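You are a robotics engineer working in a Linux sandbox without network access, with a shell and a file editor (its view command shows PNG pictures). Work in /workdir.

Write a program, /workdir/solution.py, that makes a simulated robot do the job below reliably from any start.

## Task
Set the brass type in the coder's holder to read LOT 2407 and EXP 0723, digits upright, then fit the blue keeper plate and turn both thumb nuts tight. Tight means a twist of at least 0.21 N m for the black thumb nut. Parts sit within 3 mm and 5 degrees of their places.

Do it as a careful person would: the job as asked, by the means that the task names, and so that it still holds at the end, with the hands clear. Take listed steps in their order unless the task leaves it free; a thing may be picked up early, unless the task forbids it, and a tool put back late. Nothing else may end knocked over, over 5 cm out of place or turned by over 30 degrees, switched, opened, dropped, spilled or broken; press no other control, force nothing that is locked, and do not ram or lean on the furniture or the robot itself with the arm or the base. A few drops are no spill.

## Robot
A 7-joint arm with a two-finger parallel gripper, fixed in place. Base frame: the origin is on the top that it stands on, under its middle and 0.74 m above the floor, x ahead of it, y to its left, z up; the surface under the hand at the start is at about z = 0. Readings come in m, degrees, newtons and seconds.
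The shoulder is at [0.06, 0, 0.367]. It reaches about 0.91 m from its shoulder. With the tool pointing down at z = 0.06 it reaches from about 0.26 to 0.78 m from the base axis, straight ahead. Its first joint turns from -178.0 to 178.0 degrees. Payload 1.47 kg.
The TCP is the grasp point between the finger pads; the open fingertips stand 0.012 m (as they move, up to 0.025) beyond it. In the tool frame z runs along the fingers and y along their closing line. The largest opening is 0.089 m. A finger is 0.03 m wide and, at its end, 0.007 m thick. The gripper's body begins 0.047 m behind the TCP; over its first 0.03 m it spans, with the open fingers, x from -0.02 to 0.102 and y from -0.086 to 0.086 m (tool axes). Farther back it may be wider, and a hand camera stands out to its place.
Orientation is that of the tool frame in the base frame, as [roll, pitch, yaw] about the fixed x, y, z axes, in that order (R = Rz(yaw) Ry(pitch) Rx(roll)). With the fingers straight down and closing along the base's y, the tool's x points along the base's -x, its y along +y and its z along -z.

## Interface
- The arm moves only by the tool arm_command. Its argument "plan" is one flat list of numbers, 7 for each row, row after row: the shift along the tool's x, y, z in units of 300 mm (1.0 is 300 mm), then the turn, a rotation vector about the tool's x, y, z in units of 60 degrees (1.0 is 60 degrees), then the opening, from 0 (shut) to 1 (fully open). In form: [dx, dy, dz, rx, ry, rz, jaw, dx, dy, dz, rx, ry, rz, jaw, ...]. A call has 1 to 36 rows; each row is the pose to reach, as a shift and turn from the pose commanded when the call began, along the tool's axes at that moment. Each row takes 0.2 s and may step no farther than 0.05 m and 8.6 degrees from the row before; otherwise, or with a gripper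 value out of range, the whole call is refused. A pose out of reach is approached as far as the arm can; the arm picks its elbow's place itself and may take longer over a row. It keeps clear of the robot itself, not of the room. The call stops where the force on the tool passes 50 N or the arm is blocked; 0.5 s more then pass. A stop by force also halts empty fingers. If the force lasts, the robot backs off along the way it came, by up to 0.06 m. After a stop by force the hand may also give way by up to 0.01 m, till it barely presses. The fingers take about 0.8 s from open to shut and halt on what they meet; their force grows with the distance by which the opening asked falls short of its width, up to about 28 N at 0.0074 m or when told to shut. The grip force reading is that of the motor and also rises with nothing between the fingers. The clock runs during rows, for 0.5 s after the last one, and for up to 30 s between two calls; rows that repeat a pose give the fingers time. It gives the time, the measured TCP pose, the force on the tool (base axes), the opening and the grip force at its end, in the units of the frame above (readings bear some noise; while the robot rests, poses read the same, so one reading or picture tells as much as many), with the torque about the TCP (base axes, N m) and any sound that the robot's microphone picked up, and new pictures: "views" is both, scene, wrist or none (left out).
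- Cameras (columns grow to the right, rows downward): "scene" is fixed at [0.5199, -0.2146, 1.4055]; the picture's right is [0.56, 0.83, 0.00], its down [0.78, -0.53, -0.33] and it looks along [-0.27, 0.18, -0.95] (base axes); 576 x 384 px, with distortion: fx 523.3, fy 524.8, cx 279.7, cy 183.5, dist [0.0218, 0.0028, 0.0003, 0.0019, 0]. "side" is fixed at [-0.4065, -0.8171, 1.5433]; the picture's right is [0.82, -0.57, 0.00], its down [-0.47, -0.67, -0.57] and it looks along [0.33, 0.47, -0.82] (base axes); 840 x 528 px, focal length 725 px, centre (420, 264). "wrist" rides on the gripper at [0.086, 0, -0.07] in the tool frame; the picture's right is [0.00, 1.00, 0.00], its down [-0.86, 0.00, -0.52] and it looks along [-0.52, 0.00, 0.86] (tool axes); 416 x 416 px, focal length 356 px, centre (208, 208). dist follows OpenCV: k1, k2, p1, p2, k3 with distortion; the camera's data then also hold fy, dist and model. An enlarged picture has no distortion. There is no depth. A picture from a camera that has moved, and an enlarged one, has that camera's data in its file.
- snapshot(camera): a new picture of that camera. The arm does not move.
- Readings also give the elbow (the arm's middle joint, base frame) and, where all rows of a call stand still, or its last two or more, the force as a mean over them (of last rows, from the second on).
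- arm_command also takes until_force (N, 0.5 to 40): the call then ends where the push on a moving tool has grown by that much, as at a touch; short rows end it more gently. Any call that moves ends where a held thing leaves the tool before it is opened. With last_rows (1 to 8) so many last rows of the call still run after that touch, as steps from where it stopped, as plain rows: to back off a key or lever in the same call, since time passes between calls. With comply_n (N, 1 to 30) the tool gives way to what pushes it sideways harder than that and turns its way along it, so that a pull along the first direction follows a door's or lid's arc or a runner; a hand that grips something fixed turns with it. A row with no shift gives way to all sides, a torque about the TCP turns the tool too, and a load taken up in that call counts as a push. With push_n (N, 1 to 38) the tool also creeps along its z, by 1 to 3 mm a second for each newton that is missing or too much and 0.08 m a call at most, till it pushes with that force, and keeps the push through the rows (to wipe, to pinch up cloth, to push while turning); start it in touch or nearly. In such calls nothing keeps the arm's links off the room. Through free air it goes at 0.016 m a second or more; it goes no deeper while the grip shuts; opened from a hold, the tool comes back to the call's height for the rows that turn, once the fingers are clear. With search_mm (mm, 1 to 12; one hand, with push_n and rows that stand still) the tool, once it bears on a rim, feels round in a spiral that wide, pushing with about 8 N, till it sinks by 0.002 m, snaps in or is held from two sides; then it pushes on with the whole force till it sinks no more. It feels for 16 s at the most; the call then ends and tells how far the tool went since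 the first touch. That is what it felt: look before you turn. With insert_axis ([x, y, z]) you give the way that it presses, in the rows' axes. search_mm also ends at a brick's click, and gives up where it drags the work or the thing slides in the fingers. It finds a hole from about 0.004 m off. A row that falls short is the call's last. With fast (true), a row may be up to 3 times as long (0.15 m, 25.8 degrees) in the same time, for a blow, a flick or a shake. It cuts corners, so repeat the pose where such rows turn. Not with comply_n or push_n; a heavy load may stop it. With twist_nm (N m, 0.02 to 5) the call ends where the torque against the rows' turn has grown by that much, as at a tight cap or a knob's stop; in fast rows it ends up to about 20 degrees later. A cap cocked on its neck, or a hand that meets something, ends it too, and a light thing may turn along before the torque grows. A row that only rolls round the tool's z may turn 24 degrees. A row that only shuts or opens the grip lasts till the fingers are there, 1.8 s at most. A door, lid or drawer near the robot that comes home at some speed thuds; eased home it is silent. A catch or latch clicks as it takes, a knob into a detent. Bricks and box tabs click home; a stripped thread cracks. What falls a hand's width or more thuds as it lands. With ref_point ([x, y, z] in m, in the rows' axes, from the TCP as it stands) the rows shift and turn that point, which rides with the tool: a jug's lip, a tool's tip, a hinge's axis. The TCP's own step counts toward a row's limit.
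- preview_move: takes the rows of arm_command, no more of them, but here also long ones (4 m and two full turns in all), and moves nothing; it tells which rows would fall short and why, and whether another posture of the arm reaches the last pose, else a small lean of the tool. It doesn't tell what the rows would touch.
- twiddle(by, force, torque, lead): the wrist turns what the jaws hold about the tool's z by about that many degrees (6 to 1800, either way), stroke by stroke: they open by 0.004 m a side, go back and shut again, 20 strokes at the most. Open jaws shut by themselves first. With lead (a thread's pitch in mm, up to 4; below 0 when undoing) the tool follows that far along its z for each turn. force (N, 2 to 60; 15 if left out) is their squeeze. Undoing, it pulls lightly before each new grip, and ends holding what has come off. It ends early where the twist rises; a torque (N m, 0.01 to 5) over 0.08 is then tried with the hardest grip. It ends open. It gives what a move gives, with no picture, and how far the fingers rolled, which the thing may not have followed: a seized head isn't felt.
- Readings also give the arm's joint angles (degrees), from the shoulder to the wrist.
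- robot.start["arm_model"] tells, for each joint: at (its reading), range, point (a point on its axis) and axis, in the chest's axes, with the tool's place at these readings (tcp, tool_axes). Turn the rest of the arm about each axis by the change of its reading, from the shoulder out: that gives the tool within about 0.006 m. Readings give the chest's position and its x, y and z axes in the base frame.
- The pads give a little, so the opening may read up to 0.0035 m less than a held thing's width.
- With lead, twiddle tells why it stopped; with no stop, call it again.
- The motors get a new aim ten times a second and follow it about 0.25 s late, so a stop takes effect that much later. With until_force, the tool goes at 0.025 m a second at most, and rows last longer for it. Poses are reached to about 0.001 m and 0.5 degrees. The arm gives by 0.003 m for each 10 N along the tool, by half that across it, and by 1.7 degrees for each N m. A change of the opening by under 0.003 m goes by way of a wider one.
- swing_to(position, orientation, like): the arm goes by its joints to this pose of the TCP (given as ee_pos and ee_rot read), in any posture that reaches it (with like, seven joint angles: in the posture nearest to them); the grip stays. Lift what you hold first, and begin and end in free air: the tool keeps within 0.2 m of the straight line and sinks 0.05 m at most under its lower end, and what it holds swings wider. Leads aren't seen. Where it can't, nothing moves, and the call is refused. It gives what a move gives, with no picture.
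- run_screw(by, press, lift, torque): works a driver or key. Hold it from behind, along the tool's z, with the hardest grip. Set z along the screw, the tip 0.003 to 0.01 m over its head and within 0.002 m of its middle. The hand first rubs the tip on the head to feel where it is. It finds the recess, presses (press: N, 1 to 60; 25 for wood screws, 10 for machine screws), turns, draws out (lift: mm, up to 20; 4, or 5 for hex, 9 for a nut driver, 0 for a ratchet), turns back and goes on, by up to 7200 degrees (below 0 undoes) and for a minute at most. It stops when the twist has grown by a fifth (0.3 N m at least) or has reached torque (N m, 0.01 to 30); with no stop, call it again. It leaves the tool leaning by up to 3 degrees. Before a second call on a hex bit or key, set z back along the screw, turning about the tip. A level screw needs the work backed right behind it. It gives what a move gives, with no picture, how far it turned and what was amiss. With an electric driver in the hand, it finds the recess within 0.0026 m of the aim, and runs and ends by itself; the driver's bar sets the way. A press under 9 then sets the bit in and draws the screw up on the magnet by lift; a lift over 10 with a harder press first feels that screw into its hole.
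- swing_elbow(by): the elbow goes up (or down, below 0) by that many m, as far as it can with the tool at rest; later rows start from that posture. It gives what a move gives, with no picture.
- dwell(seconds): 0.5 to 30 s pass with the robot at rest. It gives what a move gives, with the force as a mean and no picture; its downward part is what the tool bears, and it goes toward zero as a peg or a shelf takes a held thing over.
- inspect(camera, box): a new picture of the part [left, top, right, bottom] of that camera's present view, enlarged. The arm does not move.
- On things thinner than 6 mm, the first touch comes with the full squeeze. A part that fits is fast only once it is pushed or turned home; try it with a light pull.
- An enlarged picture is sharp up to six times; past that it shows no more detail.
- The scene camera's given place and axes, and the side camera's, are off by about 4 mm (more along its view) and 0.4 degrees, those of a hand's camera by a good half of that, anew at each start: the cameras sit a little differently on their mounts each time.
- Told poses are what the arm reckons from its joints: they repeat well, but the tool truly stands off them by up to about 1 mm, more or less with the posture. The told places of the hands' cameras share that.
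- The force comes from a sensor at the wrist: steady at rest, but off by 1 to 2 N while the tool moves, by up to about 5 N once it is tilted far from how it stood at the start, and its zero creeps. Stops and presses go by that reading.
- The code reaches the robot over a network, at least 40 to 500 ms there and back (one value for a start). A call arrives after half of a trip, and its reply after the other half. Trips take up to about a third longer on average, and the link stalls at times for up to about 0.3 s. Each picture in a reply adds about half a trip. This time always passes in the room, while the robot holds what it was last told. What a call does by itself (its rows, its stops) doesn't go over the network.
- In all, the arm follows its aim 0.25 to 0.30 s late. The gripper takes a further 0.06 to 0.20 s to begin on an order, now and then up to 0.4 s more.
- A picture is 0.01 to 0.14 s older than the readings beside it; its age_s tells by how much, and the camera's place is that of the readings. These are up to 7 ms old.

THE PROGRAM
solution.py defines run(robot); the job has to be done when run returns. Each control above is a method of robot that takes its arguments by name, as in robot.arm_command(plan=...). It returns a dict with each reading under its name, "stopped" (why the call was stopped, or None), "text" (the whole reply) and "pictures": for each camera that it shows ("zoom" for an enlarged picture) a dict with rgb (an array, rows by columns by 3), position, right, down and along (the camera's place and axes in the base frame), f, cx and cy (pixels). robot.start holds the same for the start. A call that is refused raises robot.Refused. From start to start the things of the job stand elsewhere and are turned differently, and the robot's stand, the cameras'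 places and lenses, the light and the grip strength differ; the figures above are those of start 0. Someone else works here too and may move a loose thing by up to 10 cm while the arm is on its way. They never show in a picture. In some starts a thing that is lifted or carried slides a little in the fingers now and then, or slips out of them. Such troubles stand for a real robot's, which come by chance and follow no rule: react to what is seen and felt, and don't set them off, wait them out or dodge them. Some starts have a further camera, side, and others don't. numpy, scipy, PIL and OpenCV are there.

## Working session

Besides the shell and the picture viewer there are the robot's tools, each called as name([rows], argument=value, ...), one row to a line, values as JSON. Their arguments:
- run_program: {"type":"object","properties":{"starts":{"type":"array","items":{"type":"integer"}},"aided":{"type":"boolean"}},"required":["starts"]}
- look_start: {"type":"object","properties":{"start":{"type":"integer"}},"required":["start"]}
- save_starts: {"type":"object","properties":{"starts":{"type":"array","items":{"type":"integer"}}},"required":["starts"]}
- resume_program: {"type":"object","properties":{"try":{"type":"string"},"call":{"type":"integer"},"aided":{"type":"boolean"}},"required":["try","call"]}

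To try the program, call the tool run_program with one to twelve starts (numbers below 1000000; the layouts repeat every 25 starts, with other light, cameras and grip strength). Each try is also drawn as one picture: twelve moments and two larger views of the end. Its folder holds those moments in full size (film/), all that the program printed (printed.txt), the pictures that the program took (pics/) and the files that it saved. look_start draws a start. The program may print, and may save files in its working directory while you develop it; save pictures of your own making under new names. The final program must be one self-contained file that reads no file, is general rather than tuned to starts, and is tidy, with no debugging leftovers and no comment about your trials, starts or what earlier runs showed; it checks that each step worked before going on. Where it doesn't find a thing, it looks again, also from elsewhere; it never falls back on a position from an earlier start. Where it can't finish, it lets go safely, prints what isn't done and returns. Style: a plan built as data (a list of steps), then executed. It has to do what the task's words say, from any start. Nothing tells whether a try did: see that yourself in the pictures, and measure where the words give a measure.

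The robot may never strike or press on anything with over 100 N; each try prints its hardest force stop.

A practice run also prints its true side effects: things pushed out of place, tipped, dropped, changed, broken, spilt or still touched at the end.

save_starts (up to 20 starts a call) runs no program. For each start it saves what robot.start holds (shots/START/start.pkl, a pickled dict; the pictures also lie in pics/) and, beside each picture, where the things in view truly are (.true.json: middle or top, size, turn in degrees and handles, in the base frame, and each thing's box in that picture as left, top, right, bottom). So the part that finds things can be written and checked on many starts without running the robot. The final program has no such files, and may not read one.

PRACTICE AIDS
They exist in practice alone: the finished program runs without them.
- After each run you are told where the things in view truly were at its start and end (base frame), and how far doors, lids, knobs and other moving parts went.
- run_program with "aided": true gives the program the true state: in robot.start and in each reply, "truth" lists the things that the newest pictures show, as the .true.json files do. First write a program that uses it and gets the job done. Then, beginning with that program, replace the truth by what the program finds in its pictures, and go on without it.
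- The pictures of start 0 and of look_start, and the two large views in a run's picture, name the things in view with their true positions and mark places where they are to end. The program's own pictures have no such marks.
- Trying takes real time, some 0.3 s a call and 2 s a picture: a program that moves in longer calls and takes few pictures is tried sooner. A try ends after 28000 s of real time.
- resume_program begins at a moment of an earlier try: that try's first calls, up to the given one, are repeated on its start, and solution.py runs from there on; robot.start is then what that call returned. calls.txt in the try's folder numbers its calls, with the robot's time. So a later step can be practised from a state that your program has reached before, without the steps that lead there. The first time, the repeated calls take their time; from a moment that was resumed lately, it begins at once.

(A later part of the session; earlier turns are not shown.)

```bash
cd /workdir && cat src/e_picture.py src/f_patterns.py src/g_small.py
```

```text
# ------------------------------------------------------------------ pictures

class Picture:
    """A picture of the wrist camera, with the boxes that stood in its way."""

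    def __init__(self, data, tool, mount, screens):
        self.rgb = data["rgb"].astype(np.float32)
        self.focal, self.middle = data["f"], np.array([data["cx"], data["cy"]])
        self.size = np.array(self.rgb.shape[1::-1])
        self.tool, self.mount, self.screens = tool, mount, screens

    @property
    def frame(self):
        return self.tool @ self.mount

    @property
    def eye(self):
        return self.frame[:3, 3]

    @cached_property
    def grey(self):
        return self.rgb.mean(2)

    @cached_property
    def pale(self):
        """High on paper and low on brass, however brightly that shines."""
        return self.rgb[..., 2] - self.rgb[..., 0]

    @cached_property
    def blue(self):
        red, _, blue = cv2.split(self.rgb)
        return (blue - red) / (blue + red + 20)

    @cached_property
    def red(self):
        red, green, blue = cv2.split(cv2.GaussianBlur(self.rgb, (0, 0), 0.8))
        return (red - green - np.maximum(green - blue, 0)) / (red + 15)

    @cached_property
    def clear(self):
        """Which pixels nothing hides."""
        pixels = 4 * np.indices(self.size[::-1] // 4)[::-1].reshape(2, -1).T + 2
        free = np.isinf(ray_depths(self.eye, self.rays(pixels), grown(self.screens, 0.003)))
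        free = ndimage.binary_erosion(free.reshape(self.size[::-1] // 4), border_value=1)
        return cv2.resize(free.astype(np.uint8), tuple(self.size), interpolation=cv2.INTER_NEAREST) > 0

    def behind(self, boxes):
        """The same picture with further boxes in its way."""
        result = copy.copy(self)
        result.screens = np.concatenate([self.screens, boxes])
        vars(result).pop("clear", None)
        return result

    def project(self, points):
        local = apply(inverse(self.frame), points)
        return self.middle + self.focal * local[..., :2] / np.maximum(local[..., 2:], 1e-3)

    def rays(self, pixels):
        slopes = (pixels - self.middle) / self.focal
        return np.concatenate([slopes, np.ones_like(slopes[..., :1])], axis=-1) @ self.frame[:3, :3].T

    def on_plane(self, pixels, point, normal=UP):
        rays = self.rays(np.asarray(pixels, float))
        return self.eye + rays * ((point - self.eye) @ normal / (rays @ normal))[..., None]

    def scale(self, point):
        """Pixels per metre at a point."""
        return self.focal / ((point - self.eye) @ self.frame[:3, 2])

    def shows(self, points, border=0.0, also=()):
        points = np.atleast_2d(points)
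        pixels = self.project(points)
        screens = np.concatenate([self.screens, np.reshape(also, (-1, 4, 4))])
        inside = ((pixels > border) & (pixels < self.size - border)).all(1)
        return inside & (ray_depths(self.eye, points - self.eye, screens) > 0.995)


def sample(image, pixels):
    """Values of an image at rows of pixels; outside it they are not numbers."""
    places = np.clip(pixels - 0.5, -9, 9999).astype(np.float32)
    return np.vstack([cv2.remap(image, places[i:i + 30000], None, cv2.INTER_LINEAR, borderValue=np.nan)
                      for i in range(0, len(places), 30000)])


def blurred(image, sigma):
    return cv2.GaussianBlur(image, (0, 0), sigma)


def likeness(rows, wanted):
    """Correlation of each row with the wanted values, and the share of the row that is known."""
    known = np.isfinite(rows)
    count = known.sum(1) + 1e-9
    rows = np.where(known, rows, 0)
    mean, wanted_mean = rows.sum(1) / count, known @ wanted / count
    spread = ((rows ** 2).sum(1) / count - mean ** 2) * (known @ wanted ** 2 / count - wanted_mean ** 2)
    return (rows @ wanted / count - mean * wanted_mean) / np.sqrt(np.maximum(spread, 1e-9)), count / len(wanted)


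def blobs(mask):
    """The pixels of each connected patch of a mask."""
    labels, _ = ndimage.label(mask, np.ones((3, 3)))
    return [np.stack(where[::-1], 1) + 0.5 for where in ndimage.value_indices(labels, ignore_value=0).values()]


# ------------------------------------------------------------------ fitting edges

def rectangle(x, y, z, width, length, rise, count=6):
    """Edge points with their normals; the picture rises outward (1) or inward (-1) there."""
    spread = np.linspace(-0.36, 0.36, count)
    return np.array([row for side in (-1, 1) for t in spread for row in
                     ((x + side * width / 2, y + t * length, z, side * rise, 0, 0),
                      (x + t * width, y + side * length / 2, z, 0, side * rise, 0))])


def circle(x, y, z, radius, rise, count=24):
    return np.array([(x + radius * np.cos(a), y + radius * np.sin(a), z, rise * np.cos(a), rise * np.sin(a), 0)
                     for a in np.linspace(0, 2 * np.pi, count, endpoint=False)])


def trace(picture, image, edges, frame, reach, hiding):
    """Where the edges show: which of them were found, their pixels and the ways across them."""
    points, normals = apply(frame, edges[:, :3]), edges[:, 3:] @ frame[:3, :3].T
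    pixels = picture.project(points)
    across = unit(picture.project(points + 1e-4 * np.cross(normals, frame[:3, 2])) - pixels)[:, ::-1] * (1, -1)
    span = ((picture.project(points + reach * normals) - pixels) * across).sum(1)
    step = across * (np.sign(span) * np.maximum(np.abs(span), 2.5) / 12)[:, None]
    profile = sample(image, pixels[:, None] + np.arange(-16, 17)[:, None] * step[:, None])
    slope = ndimage.gaussian_filter1d(profile, 1.0, axis=1, order=1)[:, 3:-3]
    seen = np.isfinite(slope).all(1) & picture.shows(points, also=hiding)
    slope = np.nan_to_num(slope)
    peak = np.clip(slope.argmax(1), 1, 25)
    before, top, after = (slope[np.arange(len(peak)), peak + k] for k in (-1, 0, 1))
    offset = peak - 13 + np.clip(0.5 * (before - after) / (before - 2 * top + after - 1e-9), -1, 1)
    found = seen & (top >= np.maximum(before, after)) & (top > 0)
    if found.any():
        found &= top > 0.2 * np.median(top[found])
    return found, pixels + offset[:, None] * step, across, seen


def fit_edges(pictures, feature, edges, frame, leeway, reaches, hiding=(), mount_leeway=()):
    """The pose that lays the edges on the pictures, and the share of them that agree with it.

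    leeway is the doubt about the first guess, along and about its axes. With mount_leeway
    the camera's place on the hand is fitted too.
    """
    images = [blurred(getattr(picture, feature), 0.8) for picture in pictures]
    mounts = [picture.mount for picture in pictures]
    doubt = np.concatenate([leeway, mount_leeway]).reshape(-1, 6) * np.repeat([1, np.pi / 180], 3)

    def placed(values):
        steps = values.reshape(-1, 6) * doubt
        if len(steps) > 1:
            for picture, mount in zip(pictures, mounts):
                picture.mount = mount @ nudge(steps[1])
        return frame @ nudge(steps[0])

    def misses(values):
        points = apply(placed(values), edges[:, :3])
        return np.concatenate([((picture.project(points) - pixels) * across).sum(1)[found]
                               for picture, (found, pixels, across, _) in zip(pictures, traces)])

    values = np.zeros(doubt.size)
    for reach in reaches:
        current = placed(values)
        traces = [trace(picture, image, edges, current, reach, hiding) for picture, image in zip(pictures, images)]
        slack = max(0.7, 0.25 * reach * max(picture.scale(current[:3, 3]) for picture in pictures))
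        weight = slack * np.sqrt(30 / len(edges))
        values = least_squares(lambda v: np.append(weight * np.arcsinh(misses(v) / slack), v), values, max_nfev=15).x
    agreeing = (np.abs(misses(values)) < 1.5 * slack).sum()
    return placed(values), agreeing / max(sum(seen.sum() for *_, seen in traces), len(edges) / 4)

# ------------------------------------------------------------------ finding the large things

Pattern = namedtuple("Pattern", "feature points values anchor yaws")


def pattern(feature, area, ground, patches, anchor, yaws, frame):
    """Points spread evenly over an area, each with the value of the last patch that covers it."""
    count = 610
    spread = np.stack([(np.arange(count) * 377 % count + 0.5) / count, (np.arange(count) + 0.5) / count], 1)
    low, high = np.array(area).T
    points = low + spread * (high - low)
    values = np.full(count, float(ground))
    for x, y, value in patches:
        values[(points[:, 0] > x[0]) & (points[:, 0] < x[1]) & (points[:, 1] > y[0]) & (points[:, 1] < y[1])] = value
    order = np.random.default_rng(0).permutation(count)
    points = apply(frame, np.pad(points, ((0, 0), (0, 1))))
    return Pattern(feature, points[order], values[order], apply(frame, (*anchor, 0)), np.arange(0, yaws, 10))


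HOLDER_PATTERN = pattern("grey", ((-0.1, 0.1), (-0.05, 0.05)), 1.0,
                         [((-0.09, 0.09), (-0.042, 0.042), 0.65), ((-0.035, 0.035), (0.0135, 0.0345), 0.15),
                          ((-0.035, 0.035), (-0.0345, -0.0135), 0.15)], (0, ROW_OFFSET), 360, shift(z=BLOCK_TOP))
PLATE_PATTERN = pattern("blue", ((-0.1, 0.1), (-0.052, 0.052)), 0.0,
                        [((-0.088, 0.088), (-0.04, 0.04), 1.0), ((-0.035, 0.035), (0.0165, 0.0315), 0.3),
                         ((-0.035, 0.035), (-0.0315, -0.0165), 0.3)], (0, 0), 180, shift(z=PLATE_THICKNESS))
TRAY_PATTERN = pattern("blue", ((-0.13, 0.13), (-0.11, 0.11)), 0.0,
                       [((-0.1075, 0.1075), (-0.0875, 0.0875), 1.0)], (0, 0), 180, shift(z=0.012))
LEAFLET_PATTERN = pattern("blue", ((-0.12, 0.205), (0.02, 0.24)), 0.0,
                          [((0.055, 0.195), (0.034, 0.1), 0.25), ((0.081, 0.168), (0.047, 0.089), 1.0),
                           ((-0.064, -0.024), (0.072, 0.101), 0.8), ((-0.024, 0.014), (0.064, 0.094), 0.8),
                           ((0.124, 0.174), (0.2, 0.221), 1.0)], (0.125, 0.068), 360, SHEET)


def dark_mask(picture):
    return (picture.grey < 0.45 * np.median(picture.grey[picture.clear])) & picture.clear


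def blue_mask(picture):
    return (picture.blue > np.percentile(picture.blue[picture.clear], 25) + 0.2) & picture.clear


def pattern_scores(picture, image, shape, places, count):
    """How well the pattern matches with its anchor at each place (x, y, yaw)."""
    x, y, z = (shape.points[:count] - shape.anchor * (1, 1, 0)).T
    cos, sin = np.cos(np.radians(places[:, 2:])), np.sin(np.radians(places[:, 2:]))
    points = np.stack(np.broadcast_arrays(places[:, :1] + cos * x - sin * y, places[:, 1:2] + sin * x + cos * y, z), -1)
    match, share = likeness(sample(image, picture.project(points)), shape.values[:count])
    return np.where(share > 0.55, match * share ** 0.25, -1)


def locate(pictures, shape, level=0.0, plausible=lambda frame: True):
    """The best place of a pattern in the pictures: how well it matches, its pose, and the picture."""
    shape = shape._replace(points=shape.points + level * UP, anchor=shape.anchor + level * UP)
    steps = np.array(list(itertools.product((-1, 0, 1), repeat=3))) * (0.004, 0.004, 3.0)
    best = (-1.0, None, None)
    for picture in pictures:
        mask = dark_mask(picture) if shape.feature == "grey" else blue_mask(picture)
        spots = picture.on_plane(np.argwhere(mask)[:, ::-1] + 0.5, shape.anchor)[:, :2]
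        spots = np.unique(np.round(spots[np.linalg.norm(spots, axis=1) < WORK_RADIUS] / 0.01), axis=0) * 0.01
        if not len(spots):
            continue
        feature = getattr(picture, shape.feature)
        rough, sharp = (np.where(picture.clear, blurred(feature, s), np.nan).astype(np.float32) for s in (2.0, 0.8))
        places = np.column_stack([np.repeat(spots, len(shape.yaws), 0), np.tile(shape.yaws, len(spots))])
        scores = pattern_scores(picture, rough, shape, places, 60)
        places = places[np.argsort(-scores)[:400]]
        for place in places[np.argsort(-pattern_scores(picture, rough, shape, places, None))[:4]]:
            for size in (1, 1, 1, 0.5, 0.5, 0.5, 0.25, 0.25, 0.12):
                scores = pattern_scores(picture, sharp, shape, place + size * steps, None)
                place = place + size * steps[scores.argmax()]
            frame = flat(*place[:2], level, place[2]) @ shift(*-shape.anchor[:2])
            if scores.max() > best[0] and plausible(frame):
                best = (scores.max(), frame, picture)
    return best

# ------------------------------------------------------------------ reading and measuring

FONT = """
    ......... ......... ......... ......... ......... ...+..... ......... ......... ......... .........
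    ..+###+.. ....##... ..+###+.. ..####+.. ...####.. .+#####.. ..+###+.. .+#####.. ..+###+.. ...+##...
    ..#####.. ..+###... ..#####.. .+#####.. ...####.. .+#####.. ..#####.. .+#####+. ..#####.. ..#####..
    .+##.##.. ..+###... .+##.##+. .+##.##.. ...####.. .+#+..... .+##.##+. ....+##.. .+##.##.. ..##+##+.
    .+#+.##+. ....##... .+##.##+. ..+..##.. ..+#+##.. .+##++... .+#+.+#+. ....+##.. .+#+.##.. .+##.+#+.
    .+#+.##+. ....##... .+#+.##+. ....+##.. ..##+##.. .+#####.. .+#+..... ....##+.. .+##.##.. .+##.+#+.
    .+#+.##+. ....##... .....##.. ....##+.. ..#+.##.. .+##+##.. .+####+.. ....##... ..#####.. .+##.##+.
    .+#+.##+. ....##... ....+##.. ....###.. ..#+.##.. ..++.##+. .+#####.. ...+##... ..#####.. ..#####+.
    .+#+.##+. ....##... ...+##... .....##.. .+#..##.. .....##+. .+##.##+. ...##+... .+##.##+. ..+####+.
    .+#+.##+. ....##... ...##+... .+#+.##+. .##++##.. .+#+.##+. .+#+.##+. ...##.... .+#+.##+. .....+#+.
    .+##.##+. ....##... ..+##.... .+#+.##.. .######+. .+#+.##+. .+#+.##+. ..+##.... .+#+.##+. .+#+.+#+.
    .+##+##.. ....##... ..##+.... .+##+##.. .+#####+. .+##+##.. .+##+##.. ..+##.... .+##+##+. .+##.##+.
    ..#####.. ....##... .+#####+. ..#####.. .....##.. .+#####.. ..#####.. ..##+.... ..#####.. ..#####..
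    ...##+... ....##... .+#####+. ..+###... .....##.. ..+###... ...##+... ..##+.... ..+###... ..+###+..
    ......... ......... ......... ......... ......... ......... ......... ......... ......... .........
"""
GLYPHS = np.array([".+#".index(c) for c in "".join(FONT.split())], float).reshape(15, 10, 9).swapaxes(0, 1)
GLYPH_POINTS = np.array([((column - 4) * 0.0007, 0.00529 - row * 0.00062, 0)
                         for row in range(15) for column in range(9)])
LABEL_SIDE, BAR_OFFSET = 0.01208, 0.0049
LABEL_EDGES = np.vstack([rectangle(0, 0, 0, LABEL_SIDE, LABEL_SIDE, -1, 10),
                         rectangle(0, -BAR_OFFSET, 0, 0.0087, 0.0012, 1, 4)[1::2]])
FOOT_EDGES = rectangle(0, 0, 0.0002, 0.0136, 0.0196, 1, 12)
POCKET_EDGES = np.vstack([rectangle(*pocket[:2, 3], BLOCK_TOP, 0.0152, 0.0212, 1, 4) for pocket in POCKETS])
PLATE_EDGES = np.vstack([rectangle(0, 0, PLATE_THICKNESS, 0.176, 0.08, -1, 20)]
                        + [rectangle(0, y, PLATE_THICKNESS, 0.07, 0.0155, 1) for y in (-ROW_OFFSET, ROW_OFFSET)]
                        + [circle(x, 0, PLATE_THICKNESS, 0.00475, 1, 10) for x in (-STUD_OFFSET, STUD_OFFSET)])
NUT_HOLE_EDGES = circle(0, 0, NUT_HEIGHT, 0.00435, 1, 32)
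NUT_RIM_EDGES = circle(0, 0, NUT_HEIGHT, 0.01375, 1, 64)


def digit_match(picture, label):
    """The digit that a label at this pose shows, and how well it matches."""
    grids = np.array([GLYPH_POINTS * size + (x, y, 0) for size in (0.95, 1.0)
                      for x, y in itertools.product((-0.00025, 0, 0.00025), repeat=2)])
    ink = -sample(picture.grey, picture.project(apply(label, grids))).astype(float)
    if np.isnan(ink).any():
        return None, -1.0
    matches = np.array([likeness(ink, glyph.ravel())[0].max() for glyph in GLYPHS])
    return str(matches.argmax()), matches.max()


def read_labels(picture, point, normals, leeway):
    """Type whose top label shows, near a plane through the point: (digit, pose) for each.

    The red bar under a digit gives the label's place and its way up.
    """
    found = []
    for bar in blobs(picture.red > 0.2):
        guesses = []
        for normal in normals if len(bar) >= 10 else ():
            spread = picture.on_plane(bar, point, normal)
            middle = spread.mean(0)
            sizes, axes = np.linalg.svd(spread - middle, full_matrices=False)[1:]
            if 0.006 < sizes[0] * np.sqrt(12 / len(bar)) < 0.012 and sizes[1] < 0.45 * sizes[0]:
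                guesses += [pose(middle, np.column_stack([along, np.cross(normal, along), normal])) @ shift(y=BAR_OFFSET)
                            for along in (axes[0], -axes[0])]
        for guess in sorted(guesses, key=lambda label: -digit_match(picture, label)[1])[:2]:
            label, share = fit_edges([picture], "pale", LABEL_EDGES, guess, leeway, (0.0008, 0.0005, 0.0003))
            digit, match = digit_match(picture, label)
            if share > 0.75 and match > 0.83:
                found.append((digit, label @ shift(z=-TYPE_HEIGHT)))
                break
    return found


def turned_away(picture, edges, frame):
    """Which edges have the wall below them turned away from the camera."""
    outward = edges[:, 3:] @ frame[:3, :3].T
    return (unit(apply(frame, edges[:, :3]) - picture.eye) * outward).sum(1)


def fit_type(picture, frame, leeway, hiding):
    """The label and the near edge of the foot together tell how a piece of type leans."""
    edges = np.vstack([LABEL_EDGES + (0, 0, TYPE_HEIGHT, 0, 0, 0), FOOT_EDGES[turned_away(picture, FOOT_EDGES, frame) < -0.15]])
    return fit_edges([picture], "pale", edges, frame, leeway, (0.0012, 0.0006, 0.0003), hiding)[0]


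def fit_plate(picture, frame, leeway, reaches, hiding=NOTHING):
    """The plate's blue outline runs along its lower edge wherever a wall shows."""
    edges = PLATE_EDGES.copy()
    edges[turned_away(picture, edges, frame) > 0, 2] = 0
    hiding = np.concatenate([hiding, moved(frame, grown(SHAPES["plate"][1:], 0.001))])
    return fit_edges([picture], "blue", edges, frame, leeway, reaches, hiding)


def fit_nut(picture, frame, leeway):
    """The pose of a nut that has its black face up, from the hole and the far side of the rim."""
    def rings(frames, radii):
        points = np.vstack([circle(0, 0, NUT_HEIGHT, radius, 1, 12)[:, :3] for radius in radii])
        return sample(blurred(picture.grey, 2), picture.project(np.array([apply(frame, points) for frame in frames])))

    tries = [frame @ shift(x, y) for x, y in itertools.product(np.arange(-0.012, 0.0125, 0.001), repeat=2)]
    frame = tries[likeness(rings(tries, (0.002, 0.0033, 0.0056, 0.008)), np.repeat([0.0, 1.0], 24))[0].argmax()]
    frame, _ = fit_edges([picture], "grey", NUT_HOLE_EDGES, frame, leeway, (0.0015, 0.0006))
    edges = np.vstack([NUT_HOLE_EDGES, NUT_RIM_EDGES[turned_away(picture, NUT_RIM_EDGES, frame) > 0.55]])
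    frame, share = fit_edges([picture], "grey", edges, frame, leeway, (0.001, 0.0005, 0.0003))
    inner, outer = np.median(rings([frame], (0.0065, 0.0115)).reshape(2, -1), axis=1)
    return frame, share if 0.75 * outer < inner < 1.3 * outer else 0.0


def filled(picture, image, width):
    """The image with its low patches filled in, up to a width on the bench."""
    pixels = int(width * picture.scale(picture.on_plane(picture.size / 2, 0 * UP))) | 1
    return cv2.morphologyEx(image, cv2.MORPH_CLOSE, np.ones((pixels, pixels), np.uint8))


def brass_mask(picture):
    """Pixels that are warmer than their surroundings."""
    blue = blurred(picture.blue, 0.8)
    return (blue < filled(picture, blue, 0.03) - 0.1) & picture.clear


def black_mask(picture):
    """Pixels that are much darker than their surroundings and have no colour."""
    grey = blurred(picture.grey, 0.8)
    return (grey < 0.6 * filled(picture, grey, 0.05)) & ~blue_mask(picture) & ~brass_mask(picture) & picture.clear


def spots(picture, kind):
    """Places in a picture where there may be a piece of type or a nut."""
    if kind == "type":
        mask = brass_mask(picture)
        warm = blurred(picture.blue, 0.6) < np.percentile(picture.blue[picture.clear], 20) - 0.05
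        mask = ndimage.binary_propagation(mask & warm, mask=mask)
    else:
        mask = ndimage.binary_opening(black_mask(picture), np.ones((3, 3)))
    least, most = (0.00003, 0.003) if kind == "type" else (0.00025, 0.002)
    places = [(picture.on_plane(blob.mean(0), 0.018 * UP), len(blob)) for blob in blobs(mask)]
    return [place for place, area in places if least < area / picture.scale(place) ** 2 < most]


def resting(kind, rest, place, level):
    """The pose of a thing that rests on a level, with its middle at a place (x, y, yaw)."""
    points = corners(moved(rest, SHAPES[kind])).reshape(-1, 3)
    middle = (points.min(0) + points.max(0)) / 2
    return flat(*place[:2], level - points[:, 2].min(), place[2]) @ shift(*-middle[:2]) @ rest


def fit_outline(picture, kind, near, level):
    """How a piece of type or a nut lies, from its outline alone, and how well that fits."""
    mask = ndimage.binary_closing((brass_mask if kind == "type" else black_mask)(picture), iterations=2)
    mask = ndimage.binary_fill_holes(mask) if kind == "type" else mask
    centre, radius = picture.project(near), 0.03 * picture.scale(near)
    patches = [blob for blob in blobs(mask) if np.linalg.norm(blob.mean(0) - centre) < radius]
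    if not patches:
        return None, 0.0
    centre = max(patches, key=len).mean(0)
    pixels = centre + radius * np.stack(np.meshgrid(*[np.linspace(-1, 1, 48)] * 2), -1).reshape(-1, 2)
    seen = np.nan_to_num(sample(blurred(mask.astype(np.float32), radius / 48), pixels[None])[0])
    rays = picture.rays(pixels)

    def overlap(rest, place):
        boxes = moved(resting(kind, rest, place, level), SHAPES[kind])
        body, bright = (boxes, boxes[:0]) if kind == "type" else (boxes[:4], boxes[4:])
        drawn = ray_depths(picture.eye, rays, body) < ray_depths(picture.eye, rays, bright)
        return seen[drawn].sum() / np.maximum(seen, drawn).sum()

    start = picture.on_plane(centre, (level + 0.012) * UP)[:2]
    steps = np.vstack([np.zeros(3), np.eye(3), -np.eye(3)]) * (0.002, 0.002, 8)
    results = []
    for rest in RESTS[kind]:
        places = sorted((np.append(start, yaw) for yaw in range(0, 360, 20)), key=lambda p: -overlap(rest, p))
        for place in places[:3]:
            for size in (1, 1, 1, 0.5, 0.5, 0.5, 0.25, 0.25, 0.25):
                place = max(place + size * steps, key=lambda p: overlap(rest, p))
            results.append((resting(kind, rest, place, level), overlap(rest, place)))
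    return max(results, key=lambda result: result[1])
```

```bash
cd /workdir && cat src/h_arm.py src/i_cell.py
```

```text
# ------------------------------------------------------------------ moving the arm

class Setback(Exception):
    """Something did not work out; the step may be tried again."""


class Refusal(Setback):
    """The robot would not carry out a call."""


class Arm:
    """The robot's controls, in terms of poses, with its latest readings."""

    def __init__(self, robot):
        self.robot = robot
        self.model = Kinematics(robot.start)
        self.note(robot.start)
        self.opening = min(self.width, FULL_OPENING)
        camera = robot.start["pictures"]["wrist"]
        axes = Rotation.from_matrix(np.column_stack([camera["right"], camera["down"], camera["along"]]))
        self.mount = inverse(self.tool) @ pose(camera["position"], axes.as_matrix())
        self.lens = Picture(camera, self.tool, self.mount, None)

    def note(self, reply):
        self.tool = pose(reply["ee_pos"], Rotation.from_euler("xyz", reply["ee_rot"], degrees=True).as_matrix())
        self.joints, self.width = np.array(reply["joint angles"]), reply["gripper_width"]
        return reply

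    def call(self, control, **arguments):
        try:
            reply = self.note(getattr(self.robot, control)(**arguments))
        except self.robot.Refused as refusal:
            raise Refusal(f"{control} was refused: {refusal}") from refusal
        if "left the tool" in (reply["stopped"] or ""):
            raise Setback("the held thing slipped out of the fingers")
        return reply

    def rows(self, steps, **options):
        """Run rows given as poses in the tool's present axes."""
        plan = [[*step[:3, 3] / 0.3, *Rotation.from_matrix(step[:3, :3]).as_rotvec(degrees=True) / 60,
                 self.opening / FULL_OPENING] for step in steps]
        return self.call("arm_command", plan=np.ravel(plan).tolist(), **options)

    def slide(self, goal, stride=0.02, share=1.0, **options):
        """Go straight toward a pose; tells whether nothing stopped the move."""
        step = inverse(self.tool) @ goal
        values = share * np.append(step[:3, 3], Rotation.from_matrix(step[:3, :3]).as_rotvec())
        count = np.ceil(max(np.linalg.norm(values[:3]) / stride, np.linalg.norm(values[3:]) / 0.12))
        count = int(np.clip(count, 1, 36))
        return not self.rows([nudge(values * (k + 1) / count) for k in range(count)], **options)["stopped"]

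    def settle(self, goal, point=(0, 0, 0)):
        """Correct the pose till a point that rides with the tool stands right over its goal."""
        for _ in range(5):
            miss = apply(goal, point) - apply(self.tool, point)
            if np.linalg.norm(miss[:2]) < 0.0005 and abs(miss[2]) < 0.001 and difference(goal, self.tool)[1] < 0.6:
                return
            self.slide(goal, share=0.6)

    def swing(self, goal, joints):
        orientation = Rotation.from_matrix(goal[:3, :3]).as_euler("xyz", degrees=True)
        reply = self.call("swing_to", position=goal[:3, 3].tolist(), orientation=orientation.tolist(), like=joints.tolist())
        return not reply["stopped"]

    def grip(self, opening):
        self.opening = min(opening, FULL_OPENING)
        self.rows([np.eye(4)])

    def shoot(self, screens, point=None, span=None):
        """A picture of the wrist camera, enlarged to about span round a point if one is given."""
        screens = np.concatenate([moved(self.tool, hand_boxes(self.width)[:9]), screens])
        if point is None:
            return Picture(self.robot.snapshot(camera="wrist")["pictures"]["wrist"], self.tool, self.mount, screens)
        view = self.view_from(self.tool)
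        half = np.clip(span * view.scale(point) / 2, view.size.min() / 12, view.size.min() / 2)
        middle = np.clip(view.project(point), half, view.size - half)
        reply = self.robot.inspect(camera="wrist", box=np.round([*(middle - half), *(middle + half)]).astype(int).tolist())
        return Picture(reply["pictures"]["zoom"], self.tool, self.mount, screens)

    def view_from(self, tool, screens=BENCH):
        """The camera as it would stand at a pose of the tool."""
        self.lens.tool, self.lens.mount, self.lens.screens = tool, self.mount, screens
        return self.lens

# ------------------------------------------------------------------ planning among the things

HOVER, SPARE_OPENING, TIGHT_GAP, TRAVEL_GAP = 0.07, 0.013, 0.0015, 0.018
TALLEST_THING, TALLEST_PART, STROKE = 0.32, 0.042, 130
JOINT_WEIGHTS = np.array([1, 1, 1, 1, 0.6, 0.6, 0.3])
DETOUR_MEAN, DETOUR_SPREAD = np.array([(0, -25, 0, -25, 0, 0, 0), (20, 15, 20, 15, 25, 25, 40)])
Reach = namedtuple("Reach", "frame tool hover joints")
Move = namedtuple("Move", "grasp taking aside")


def raised(frame, height):
    return shift(z=height) @ frame


def swept(frames, boxes):
    return np.concatenate([moved(frame, boxes) for frame in frames])


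def joint_span(a, b):
    return np.abs((a - b) * JOINT_WEIGHTS).max(-1)


class Cell:
    """What is known of the bench, and moves that keep clear of it."""

    def __init__(self, arm):
        self.arm, self.model = arm, arm.model
        self.things = []
        self.held, self.grasp = None, None
        self.random = np.random.default_rng(0)

    def all(self, *kinds):
        return [thing for thing in self.things if thing.kind in kinds]

    def loose(self, *kinds):
        return [thing for thing in self.all(*kinds) if not thing.placed and thing is not self.held]

    def boxes(self, things):
        return np.concatenate([NOTHING] + [thing.boxes for thing in things if thing is not self.held])

    @property
    def holder(self):
        return self.all("holder")[0].frame

    @property
    def screens(self):
        return np.concatenate([STAND, self.boxes(self.all("leaflet"))])

    @property
    def in_hand(self):
        """The pose of the held thing in the tool frame."""
        return inverse(self.grasp.tool)

    @property
    def load(self):
        return moved(self.in_hand, SHAPES[self.held.kind]) if self.held else NOTHING

    def furniture(self):
        return np.concatenate([grown(STAND, 0.001), COLUMN, grown(self.boxes(self.all("leaflet", "wall")), 0.006)])

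    def obstacles(self, but=None):
        return np.concatenate([BENCH, self.furniture(), self.boxes(thing for thing in self.things if thing is not but)])

    def on_bench(self, point, margin=0.0):
        local = apply(inverse(self.holder), point)
        return abs(local[0]) < 0.65 - margin and abs(local[1]) < 0.39 - margin

    def level_at(self, point, kinds=("holder", "tray", "plate")):
        """The height of the bench, or of what stands on it, under a point."""
        bases = np.concatenate([BENCH, *(thing.boxes[:BASE_BOXES[thing.kind]] for thing in self.all(*kinds)
                                         if thing is not self.held)])
        return 0.2 - ray_depths(np.append(point[:2], 0.2), -UP[None], bases)[0]

    def arm_gaps(self, joints):
        """The gap between the arm's links and the furniture, for each row of joint angles."""
        _, middles, radii = self.model.balls(joints)
        outer = np.concatenate([BENCH, self.boxes(self.all("leaflet", "wall")), STAND[1:2]])
        gaps = point_gaps(middles.reshape(-1, 3), outer).min(1).reshape(len(middles), -1) - radii
        own = point_gaps(middles[:, 5:].reshape(-1, 3), np.concatenate([STAND, COLUMN])).min(1)
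        return np.minimum(gaps.min(1), (own.reshape(len(middles), -1) - radii[5:]).min(1))

    def room(self, joints):
        """The gap round the arm, the hand and its load, for each row of joint angles.

        Low down there may be things that have not been seen yet.
        """
        tools = self.model.forward(joints)[0]
        hand = swept(tools, np.concatenate([hand_boxes(self.arm.width), self.load]))
        above = corners(hand)[..., 2].min(1) - (TALLEST_PART if self.all("leaflet") else TALLEST_THING)
        gaps = np.minimum(box_gaps(hand, self.obstacles(), 0.03), np.maximum(above, above / 10))
        return np.minimum(self.arm_gaps(joints), gaps.reshape(len(tools), -1).min(1))

    def reach(self, thing, frame, grasp, obstacles, seating=False, least=TIGHT_GAP):
        """How the hand can take or leave a thing at a pose, or None.

        For seating it has to come straight down, and with a nut it needs room for a stroke.
        """
        tool = frame @ grasp.tool
        if np.linalg.norm(apply(tool, -0.27 * UP) - self.model.shoulder) > 0.72:
            return None
        stroke = STROKE if seating and thing.kind == "nut" else 0
        hand = hand_boxes(grasp.width + SPARE_OPENING)
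        hand = np.concatenate([hand_boxes(grasp.width)[:4], hand[:4], grown(hand[4:], 0.002)])
        hand = swept([tool @ turn("z", roll) for roll in range(0, stroke + 1, 10)], hand)
        if box_gap(hand, obstacles, 0.005) < least:
            return None
        postures = [joints for joints in self.model.postures([tool])[0]
                    if self.arm_gaps(joints) > 0.003 and joints[6] + stroke < self.model.high[6] - 5]
        body = moved(frame, SHAPES[thing.kind])
        ways = [UP, -tool[:3, 2], unit(UP / 2 - tool[:3, 2] * (1, 1, 0))]
        for way in ways[:1 if seating else 3] if postures else ():
            steps = [pose(way * length) for length in np.linspace(0.01, HOVER, 7)]
            if box_gap(swept(steps, hand), obstacles, 0.005) < least:
                continue
            if not seating and box_gap(swept(steps[2:], body), obstacles, 0.005) < least:
                continue
            joints, good = postures, True
            for step in steps[::2]:
                joints, fine = self.model.solve(step @ tool, joints, 6)
                good &= fine
            for posture in joints[good]:
                if self.arm_gaps(posture) > 0.003:
                    return Reach(frame, tool, steps[-1] @ tool, posture)
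        return None

    def effort(self, joints):
        """How far off a posture is; one with the wrist turned over or near its stop counts as far."""
        return joint_span(joints, self.arm.joints) + abs(joints[4]) + 30 * (abs(joints[6]) > 165)

    def reaches(self, thing, frames, grasp, **options):
        """The ways to take or leave a thing at equally good poses, the easiest first."""
        obstacles = self.obstacles(but=thing)
        found = filter(None, (self.reach(thing, frame, grasp, obstacles, **options) for frame in frames))
        return sorted(found, key=lambda reach: self.effort(reach.joints))

    def route(self, end):
        """Postures that lead to the given one clear of everything, from trees of moves grown at both ends."""
        ends = np.array([self.arm.joints, end])
        least = np.minimum(self.room(ends), 0.6 * self.room(ends)) - 0.001

        def clear(a, b):
            joints = np.linspace(a, b, int(joint_span(a, b) / 2) + 4)
            wanted = np.minimum(TRAVEL_GAP, (least + 0.0006 * joint_span(joints[:, None], ends)).min(1))
            return all((self.room(joints[k::4]) > wanted[k::4]).all() for k in range(4))

        trees = [[ends[0]]], [[ends[1]]]
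        for attempt in range(600):
            tree, other = trees[attempt % 2], trees[1 - attempt % 2]
            if attempt:
                aim = ends[0] + self.random.random() * (ends[1] - ends[0])
                aim += self.random.normal(DETOUR_MEAN, DETOUR_SPREAD) * self.random.uniform(0, 1.5)
                aim = np.clip(aim, self.model.low + 8, self.model.high - 8)
                path = min(tree, key=lambda path: joint_span(path[-1], aim))
                aim = path[-1] + (aim - path[-1]) * min(1, self.random.uniform(8, 40) / joint_span(path[-1], aim))
                if not clear(path[-1], aim):
                    continue
                tree.append(path + [aim])
            rest = min(other, key=lambda path: joint_span(path[-1], tree[-1][-1]))
            if clear(tree[-1][-1], rest[-1]):
                break
        else:
            raise Setback("there is no clear way for the arm")
        path, route = (tree[-1] + rest[::-1])[::-1 if attempt % 2 else 1], []
        while len(path) > 1:
            far = next(k for k in range(len(path) - 1, 0, -1) if k == 1 or clear(path[0], path[k]))
            route += list(np.linspace(path[0], path[far], int(joint_span(path[0], path[far]) / 55) + 2)[1:])
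            path = path[far:]
        return route

    def travel(self, goal, joints):
        """Swing to a pose and posture; a swing that the robot refuses is made in halves."""
        route = self.route(joints)
        while route:
            try:
                if not self.arm.swing(self.model.forward(route[0])[0][0] if route[1:] else goal, route[0]):
                    raise Setback("the arm was stopped on its way")
                route.pop(0)
            except Refusal:
                if joint_span(route[0], self.arm.joints) < 6 or len(route) > 30:
                    raise
                route.insert(0, (route[0] + self.arm.joints) / 2)

    def look_at(self, point, distances=(0.38, 0.28, 0.5), slants=(10, 25, 40, -10, -30), yaws=range(0, 360, 20)):
        """Bring the camera to a clear view of a point, slanted from upright; tells whether it could."""
        lean = np.degrees(np.arccos(self.arm.mount[2, 2]))
        views = list(itertools.product(slants, yaws))
        for distance in distances:
            aim = pose(-apply(self.arm.mount, distance * UP))
            tools = [flat(*point, yaw) @ turn("x", 180) @ turn("y", lean - slant) @ aim for slant, yaw in views]
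            options = [(abs(slant) + self.effort(joints) / 4, tool, joints)
                       for (slant, _), tool, group in zip(views, tools, self.model.postures(tools)) for joints in group]
            for _, tool, joints in sorted(options, key=lambda option: option[0]):
                if self.room(joints) > 0.025 and self.arm.view_from(tool, grown(self.screens, 0.012)).shows(point)[0]:
                    self.travel(tool, joints)
                    return True
        return False

    def free_places(self, thing, rest):
        """Poses for a thing on free, handy parts of the bench: for each of a few places, every turn."""
        radius = np.linalg.norm(corners(np.array(SHAPES[thing.kind]))[..., :2], axis=-1).max()
        ring = np.array([(*(self.model.hub + r * np.array([np.cos(a), np.sin(a)])), 0.03)
                         for r in np.arange(0.32, 0.61, 0.035) for a in np.radians(np.arange(-100, 101, 5))])
        room = point_gaps(ring, self.obstacles(but=thing)[1:]).min(1) - radius
        room = np.minimum(room, point_gaps(ring + 0.12 * UP, self.furniture()).min(1) - 0.08)
        places = [p for p, gap in zip(ring, room) if gap > 0.035 and self.on_bench(p, radius + 0.07)]
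        places.sort(key=lambda place: np.linalg.norm(place - thing.middle))
        return [[resting(thing.kind, rest, (*place[:2], yaw), 0) for yaw in range(0, 360, 30)]
                for place in places[:30:6]]

    def direct_move(self, thing, seats):
        """The best move that takes a thing with a grasp which also serves to seat it, or None."""
        best, least = None, np.inf
        for grasp in GRASPS[thing.kind] if lean_of(thing.frame) < 12 else ():
            takings = grasp.final and grasp.cost < least and self.reaches(thing, thing.ways, grasp)
            seatings = takings and self.reaches(thing, seats, grasp, seating=True)
            if seatings:
                cost = grasp.cost + 0.4 * ((abs(takings[0].joints[4]) > 70) != (abs(seatings[0].joints[4]) > 70))
                best, least = (Move(grasp, takings[0], None), cost) if cost < least else (best, least)
        return best

    def moves_aside(self, thing, rest):
        """Moves that leave a thing at rest on a free place, those with the most upright hand first."""
        def handy(tool):
            return abs(tool[2, 1]) < 0.2 and lean_of(tool) > 115

        options = [(grasp, [way for way in thing.ways if handy(way @ grasp.tool)])
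                   for grasp in GRASPS[thing.kind] if handy(rest @ grasp.tool)]
        options = [(min(lean_of(ways[0] @ grasp.tool), lean_of(rest @ grasp.tool)) // 14, grasp, ways)
                   for grasp, ways in options if ways]
        places = self.free_places(thing, rest)
        for _, grasp, ways in sorted(options, key=lambda option: -option[0]):
            for taking in self.reaches(thing, ways, grasp)[:1]:
                for frames in places:
                    yield from (Move(grasp, taking, reach.frame) for reach in self.reaches(thing, frames, grasp)[:9:2])

    def plan_move(self, thing, seats, most=3):
        """The first of the fewest moves that bring a thing to its seat, or None."""
        move, start = self.direct_move(thing, seats), thing.frame
        rests = [np.eye(4)] + [turn("y", 90) if lean_of(start) > 135 else pose(rotation=start[:3, :3])] * 2
        for further, rest in enumerate(rests[:most - 1] if move is None else (), 1):
            for move in itertools.islice(self.moves_aside(thing, rest), 15):
                thing.frame = move.aside
                leads_on = self.plan_move(thing, seats, further)
                thing.frame = start
                if leads_on:
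                    return move
            move = None
        return move
```

```bash
cd /workdir && cat src/j_eyes.py
```

```text
# ------------------------------------------------------------------ looking

TOURS = [(0.26, 20), (0.36, 28), (0.3, 5)]
PATTERNS = {"holder": HOLDER_PATTERN, "leaflet": LEAFLET_PATTERN, "tray": TRAY_PATTERN, "plate": PLATE_PATTERN}
GOOD_MATCH = 0.68
POCKET_ROWS = np.array([box((-0.036, 0.036), (y - 0.011, y + 0.011), (0, BLOCK_TOP)) for y in (-ROW_OFFSET, ROW_OFFSET)])
ROW_NAMES = np.array([(x, side * y, BLOCK_TOP) for x in np.arange(-0.062, -0.042, 0.001)
                      for y in (0.021, 0.024, 0.027) for side in (-1, 1)])


class Eyes:
    """Finds and measures things with the wrist camera, and keeps the cell's list of them true."""

    def __init__(self, cell):
        self.cell, self.arm = cell, cell.arm
        self.last_seen = []

    def shoot(self, point=None, span=None):
        return self.arm.shoot(self.cell.screens, point, span)

    def tour(self, radius, tilt):
        """Go round the base high above the bench, pausing at each view."""
        way = -1 if self.arm.tool[1, 3] > 0 else 1
        for azimuth in way * np.arange(-90, 91, 30):
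            tool = (flat(*self.cell.model.hub, 0, azimuth) @ flat(radius, 0, 0.62, 194)
                    @ turn("x", 180) @ turn("y", tilt) @ pose(-self.arm.mount[:3, 3]))
            for joints in self.cell.model.postures([tool])[0][:1]:
                with contextlib.suppress(Setback):
                    self.cell.travel(tool, joints)
                    yield

    def survey(self):
        """Find the holder and all that stands round it."""
        cell, pictures = self.cell, []
        cell.things = []
        self.arm.slide(raised(self.arm.tool, max(0, 0.4 - self.arm.tool[2, 3])), stride=0.04)
        for radius, tilt in TOURS:
            pictures += [self.shoot() for _ in self.tour(radius, tilt)]
            (match, leaflet, _), (other_match, holder, _) = (locate(pictures, PATTERNS[k]) for k in ("leaflet", "holder"))
            if min(match, other_match) > GOOD_MATCH:
                break
        else:
            raise Setback("the holder and its leaflet were not found")
        if apply(inverse(holder), leaflet[:3, 3])[1] < 0:
            holder = holder @ turn("z", 180)
        cell.things = [Thing("holder", holder), Thing("wall", holder), Thing("leaflet", leaflet)]
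        self.calibrate()
        for picture in pictures:
            picture.mount = self.arm.mount
        self.update("leaflet", pictures)
        pictures = [picture.behind(cell.screens) for picture in pictures]
        for kind in ("tray", "plate"):
            self.update(kind, pictures)
        self.visit([spot for picture in pictures for _, spot in self.unexplained(picture)])

    def calibrate(self):
        """Measure the holder, and the camera's true place on the hand, from views all round the pockets."""
        holder, pictures = self.cell.all("holder")[0], []
        middle = apply(holder.frame, BLOCK_TOP * UP)
        views = [((0.36, 0.3), (10, 25, -10), range(0, 360, 20))]
        views += [((0.22, 0.27), (30, 15, 40), range(yaw, yaw + 70, 15)) for yaw in range(0, 360, 90)]
        for view in views:
            with contextlib.suppress(Setback):
                if self.cell.look_at(middle, *view):
                    pictures.append(self.shoot(middle, 0.14))
        if len(pictures) < 2:
            raise Setback("the holder could not be seen from close by")
        frame, share = fit_edges(pictures, "grey", POCKET_EDGES, holder.frame, (0.004, 0.004, 0.0005, 0.05, 0.05, 2),
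                                 (0.005, 0.003, 0.0015, 0.0008, 0.0005), mount_leeway=(0.002,) * 3 + (0.3,) * 3)
        if share < 0.6:
            raise Setback("the pockets do not show where they should")

        def lettering(frame):
            return sum(np.nanstd(sample(p.grey, p.project(apply(frame, ROW_NAMES))[None])) for p in pictures)

        holder.frame = max(frame, frame @ turn("z", 180), key=lettering)
        self.arm.mount = pictures[0].mount

    def update(self, kind, pictures):
        """Note where the pictures show one of the large things, if they do."""
        known = self.cell.all(kind)
        match, frame, _ = locate(pictures, PATTERNS[kind], plausible=lambda frame: self.cell.on_bench(frame[:3, 3]))
        if match > GOOD_MATCH and known:
            known[0].frame = frame
        elif match > GOOD_MATCH:
            self.cell.things.append(Thing(kind, frame))

    def unexplained(self, picture):
        """Spots on the bench that may be type or nuts and that nothing known accounts for."""
        cell = self.cell
        known = grown(cell.boxes(cell.all("type", "nut", "clutter")), 0.002)
        picture = picture.behind(np.concatenate([known, moved(cell.holder, POCKET_ROWS)]))
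        return [(kind, spot) for kind in ("type", "nut") for spot in spots(picture, kind) if cell.on_bench(spot)]

    def scan(self, near=None):
        """Take a close look at whatever is new in the present view, or near a point in it."""
        picture = self.shoot()
        for kind, spot in self.unexplained(picture):
            fresh = all(np.linalg.norm(thing.middle[:2] - spot[:2]) > 0.012 for thing in self.cell.loose("type", "nut"))
            if fresh and picture.shows(spot, 12)[0] and (near is None or np.linalg.norm(spot - near) < 0.13):
                self.examine(kind, spot)
        return picture

    def visit(self, places):
        """Scan each of the places from above."""
        while places:
            place = min(places, key=lambda place: np.linalg.norm(place - self.arm.tool[:3, 3]))
            places = [other for other in places if np.linalg.norm(other - place) > 0.01]
            with contextlib.suppress(Setback):
                if self.cell.look_at(place):
                    picture = self.scan()
                    places = [other for other in places if not picture.shows(other, 30, grown(picture.screens, 0.01))[0]]

    def standing_type(self, picture, point):
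        """The type near a point whose top label can be read."""
        found = []
        for digit, frame in read_labels(picture, point + 0.018 * UP, [UP], (0.003, 0.003, 0.01, 6, 6, 10)):
            label = apply(frame, TYPE_HEIGHT * UP)
            floor = self.cell.level_at(label)
            if abs(frame[2, 3] - floor) < 0.004 and lean_of(frame) < 4:
                frame = flat(*picture.on_plane(picture.project(label), (floor + TYPE_HEIGHT) * UP)[:2], floor, yaw_of(frame))
            if apart(frame, pose(point)) < 0.022 and frame[2, 3] > -0.008:
                found.append(Thing("type", frame, digit))
        return found

    def standing_nut(self, picture, point):
        """The nut near a point, if it stands with its black face up."""
        frame, share = fit_nut(picture, pose(point - 0.018 * UP), (0.003, 0.003, 0.0005, 0.1, 0.1, 0.1))
        return [Thing("nut", frame)] if share > 0.7 else []

    def examine(self, kind, point):
        """Look closely for a piece of type or a nut at a point; notes and returns what is there."""
        cell, level = self.cell, self.cell.level_at(point)
        picture, point = self.shoot(point, 0.075), np.append(point[:2], level + 0.018)
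        placed = [thing for thing in cell.all(kind) if thing.placed]
        seen = (self.standing_type if kind == "type" else self.standing_nut)(picture, point)
        seen = [thing for thing in seen if all(apart(thing.frame, other.frame) > 0.007 for other in placed)]
        if not seen:
            others = [thing for thing in cell.all(kind) if thing.placed or apart(pose(thing.middle), pose(point)) > 0.016]
            frame, overlap = fit_outline(picture.behind(cell.boxes(others)), kind, point, level)
            thing = Thing(kind, frame)
            if overlap > (0.4 if kind == "type" else 0.75) and box_gap(thing.boxes, cell.boxes(cell.all("holder"))) > -0.006:
                sure = overlap > 0.75 and picture.shows(corners(thing.boxes).reshape(-1, 3)).mean() > 0.9
                seen = [thing if sure else Thing("clutter", shift(*thing.middle[:2], level))]
        covered = [point[:2]] + [thing.middle[:2] for thing in seen]
        for old in cell.loose(kind, "clutter"):
            if np.linalg.norm(covered - old.middle[:2], axis=1).min() < 0.012:
                cell.things.remove(old)
        cell.things += seen
        return min(seen, key=lambda thing: np.linalg.norm(thing.middle - point), default=None)

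    def confirm(self, thing):
        """From close above a loose thing: the thing as it lies now, or None if it has gone."""
        if thing.kind == "plate":
            frame, share = fit_plate(self.shoot(), thing.frame, (0.005, 0.005, 0.001, 1, 1, 3), (0.008, 0.004, 0.002, 0.001))
            found = thing if share > 0.6 else None
            thing.frame = frame if found else thing.frame
        else:
            found = self.examine(thing.kind, thing.middle)
        if not found or found.kind != thing.kind:
            self.lose(thing, thing.middle)
            return None
        self.scan(near=thing.middle)
        return found

    def lose(self, thing, place):
        self.cell.things = [other for other in self.cell.things if other is not thing]
        self.last_seen.append(np.append(place[:2], 0.018))

    def review(self, place, **view):
        """Look afresh at everything loose round a place."""
        cell = self.cell
        with contextlib.suppress(Setback):
            if cell.look_at(place, **view):
                picture = self.shoot()
                for kind in ("tray", "plate"):
                    if not any(thing.placed for thing in cell.all(kind)):
                        self.update(kind, [picture])
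                for thing in cell.loose("type", "nut", "clutter"):
                    if thing in cell.things and np.linalg.norm(thing.middle - place) < 0.12 and picture.shows(thing.middle, 20)[0]:
                        self.examine("nut" if thing.kind == "nut" else "type", thing.middle)
                self.scan()

    def search(self):
        """Look ever more widely for something that is missing, pausing after each look."""
        yield
        sides = [dict(slants=(30, 45, 15), yaws=range(yaw, yaw + 120, 20)) for yaw in (0, 120, 240)]
        places = self.last_seen[-1:] + [thing.middle for thing in self.cell.loose("type", "clutter") if thing.digit is None]
        for view, place in itertools.product([{}, *sides], places):
            self.review(place, **view)
            yield
        for radius, tilt in TOURS:
            for _ in self.tour(radius, tilt):
                picture = self.shoot()
                if not self.cell.all("plate"):
                    self.update("plate", [picture])
                for kind, spot in self.unexplained(picture):
                    self.examine(kind, spot)
                yield

    def find(self, kind, digit):
        """The loose thing of this kind and digit nearest the holder, or else fallen type that may be it."""
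        for _ in self.search():
            things = [thing for thing in self.cell.loose(kind) if thing.digit == digit]
            things = things or [thing for thing in self.cell.loose(kind) if thing.digit is None and lean_of(thing.frame) > 45]
            if things:
                return min(things, key=lambda thing: (lean_of(thing.frame) > 45, apart(thing.frame, self.cell.holder)))
        raise Setback(f"no loose {kind} {digit or ''} was found")

    def measure(self, kind, frame, slack=1.0):
        """The true pose of a thing that should be near a pose, in the hand or in its seat, and its digit.

        slack is how far it may lean across the fingers, in degrees.
        """
        cell = self.cell
        if kind == "type":
            picture, leeway = self.shoot(apply(frame, 0.022 * UP), 0.065), (0.003, 0.003, 0.003, slack, 6, 5)
            labels = read_labels(picture, apply(frame, TYPE_HEIGHT * UP), [frame[:3, 2]], leeway)
            digit, found = min(labels, key=lambda item: apart(item[1], frame), default=(None, None))
            if not labels or apart(found, frame) > 0.012:
                return None, None
            return fit_type(picture, found, leeway, cell.boxes(cell.all("holder"))), digit
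        if kind == "plate":
            hiding = grown(cell.boxes(cell.all("type")), 0.001)
            found, share = fit_plate(self.shoot(), frame, (0.004, 0.004, 0.004, 3, 3, 3), (0.006, 0.003, 0.0015, 0.001), hiding)
        else:
            found, share = fit_nut(self.shoot(apply(frame, NUT_HEIGHT * UP), 0.06), frame, (0.003, 0.003, 0.003, 4, 4, 0.1))
        return found if share > 0.6 else None, None

    def measure_holder(self):
        """Correct the holder's pose for the way that the arm stands now, from its empty pockets."""
        cell, holder = self.cell, self.cell.all("holder")[0]
        filled = [thing for thing in cell.all("type") if thing.placed]
        edges = np.vstack([edges for pocket, edges in zip(POCKETS, np.split(POCKET_EDGES, len(POCKETS)))
                           if all(apart(holder.frame @ pocket, thing.frame) > 0.005 for thing in filled)])
        hiding = grown(np.concatenate([cell.boxes(filled), moved(self.arm.tool, cell.load)]), 0.001)
        picture = self.shoot(apply(holder.frame, edges[:, :3]).mean(0), 0.03 + np.ptp(edges[:, :2], axis=0).max())
        frame, share = fit_edges([picture], "grey", edges, holder.frame, (0.001, 0.001, 0.0003, 0.02, 0.02, 0.1),
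                                 (0.0012, 0.0006, 0.0004), hiding)
        if share > 0.6:
            self.move_holder(frame)

    def move_holder(self, frame):
        change = frame @ inverse(self.cell.holder)
        for thing in self.cell.things:
            if thing.placed or thing.kind == "holder":
                thing.frame = change @ thing.frame
```

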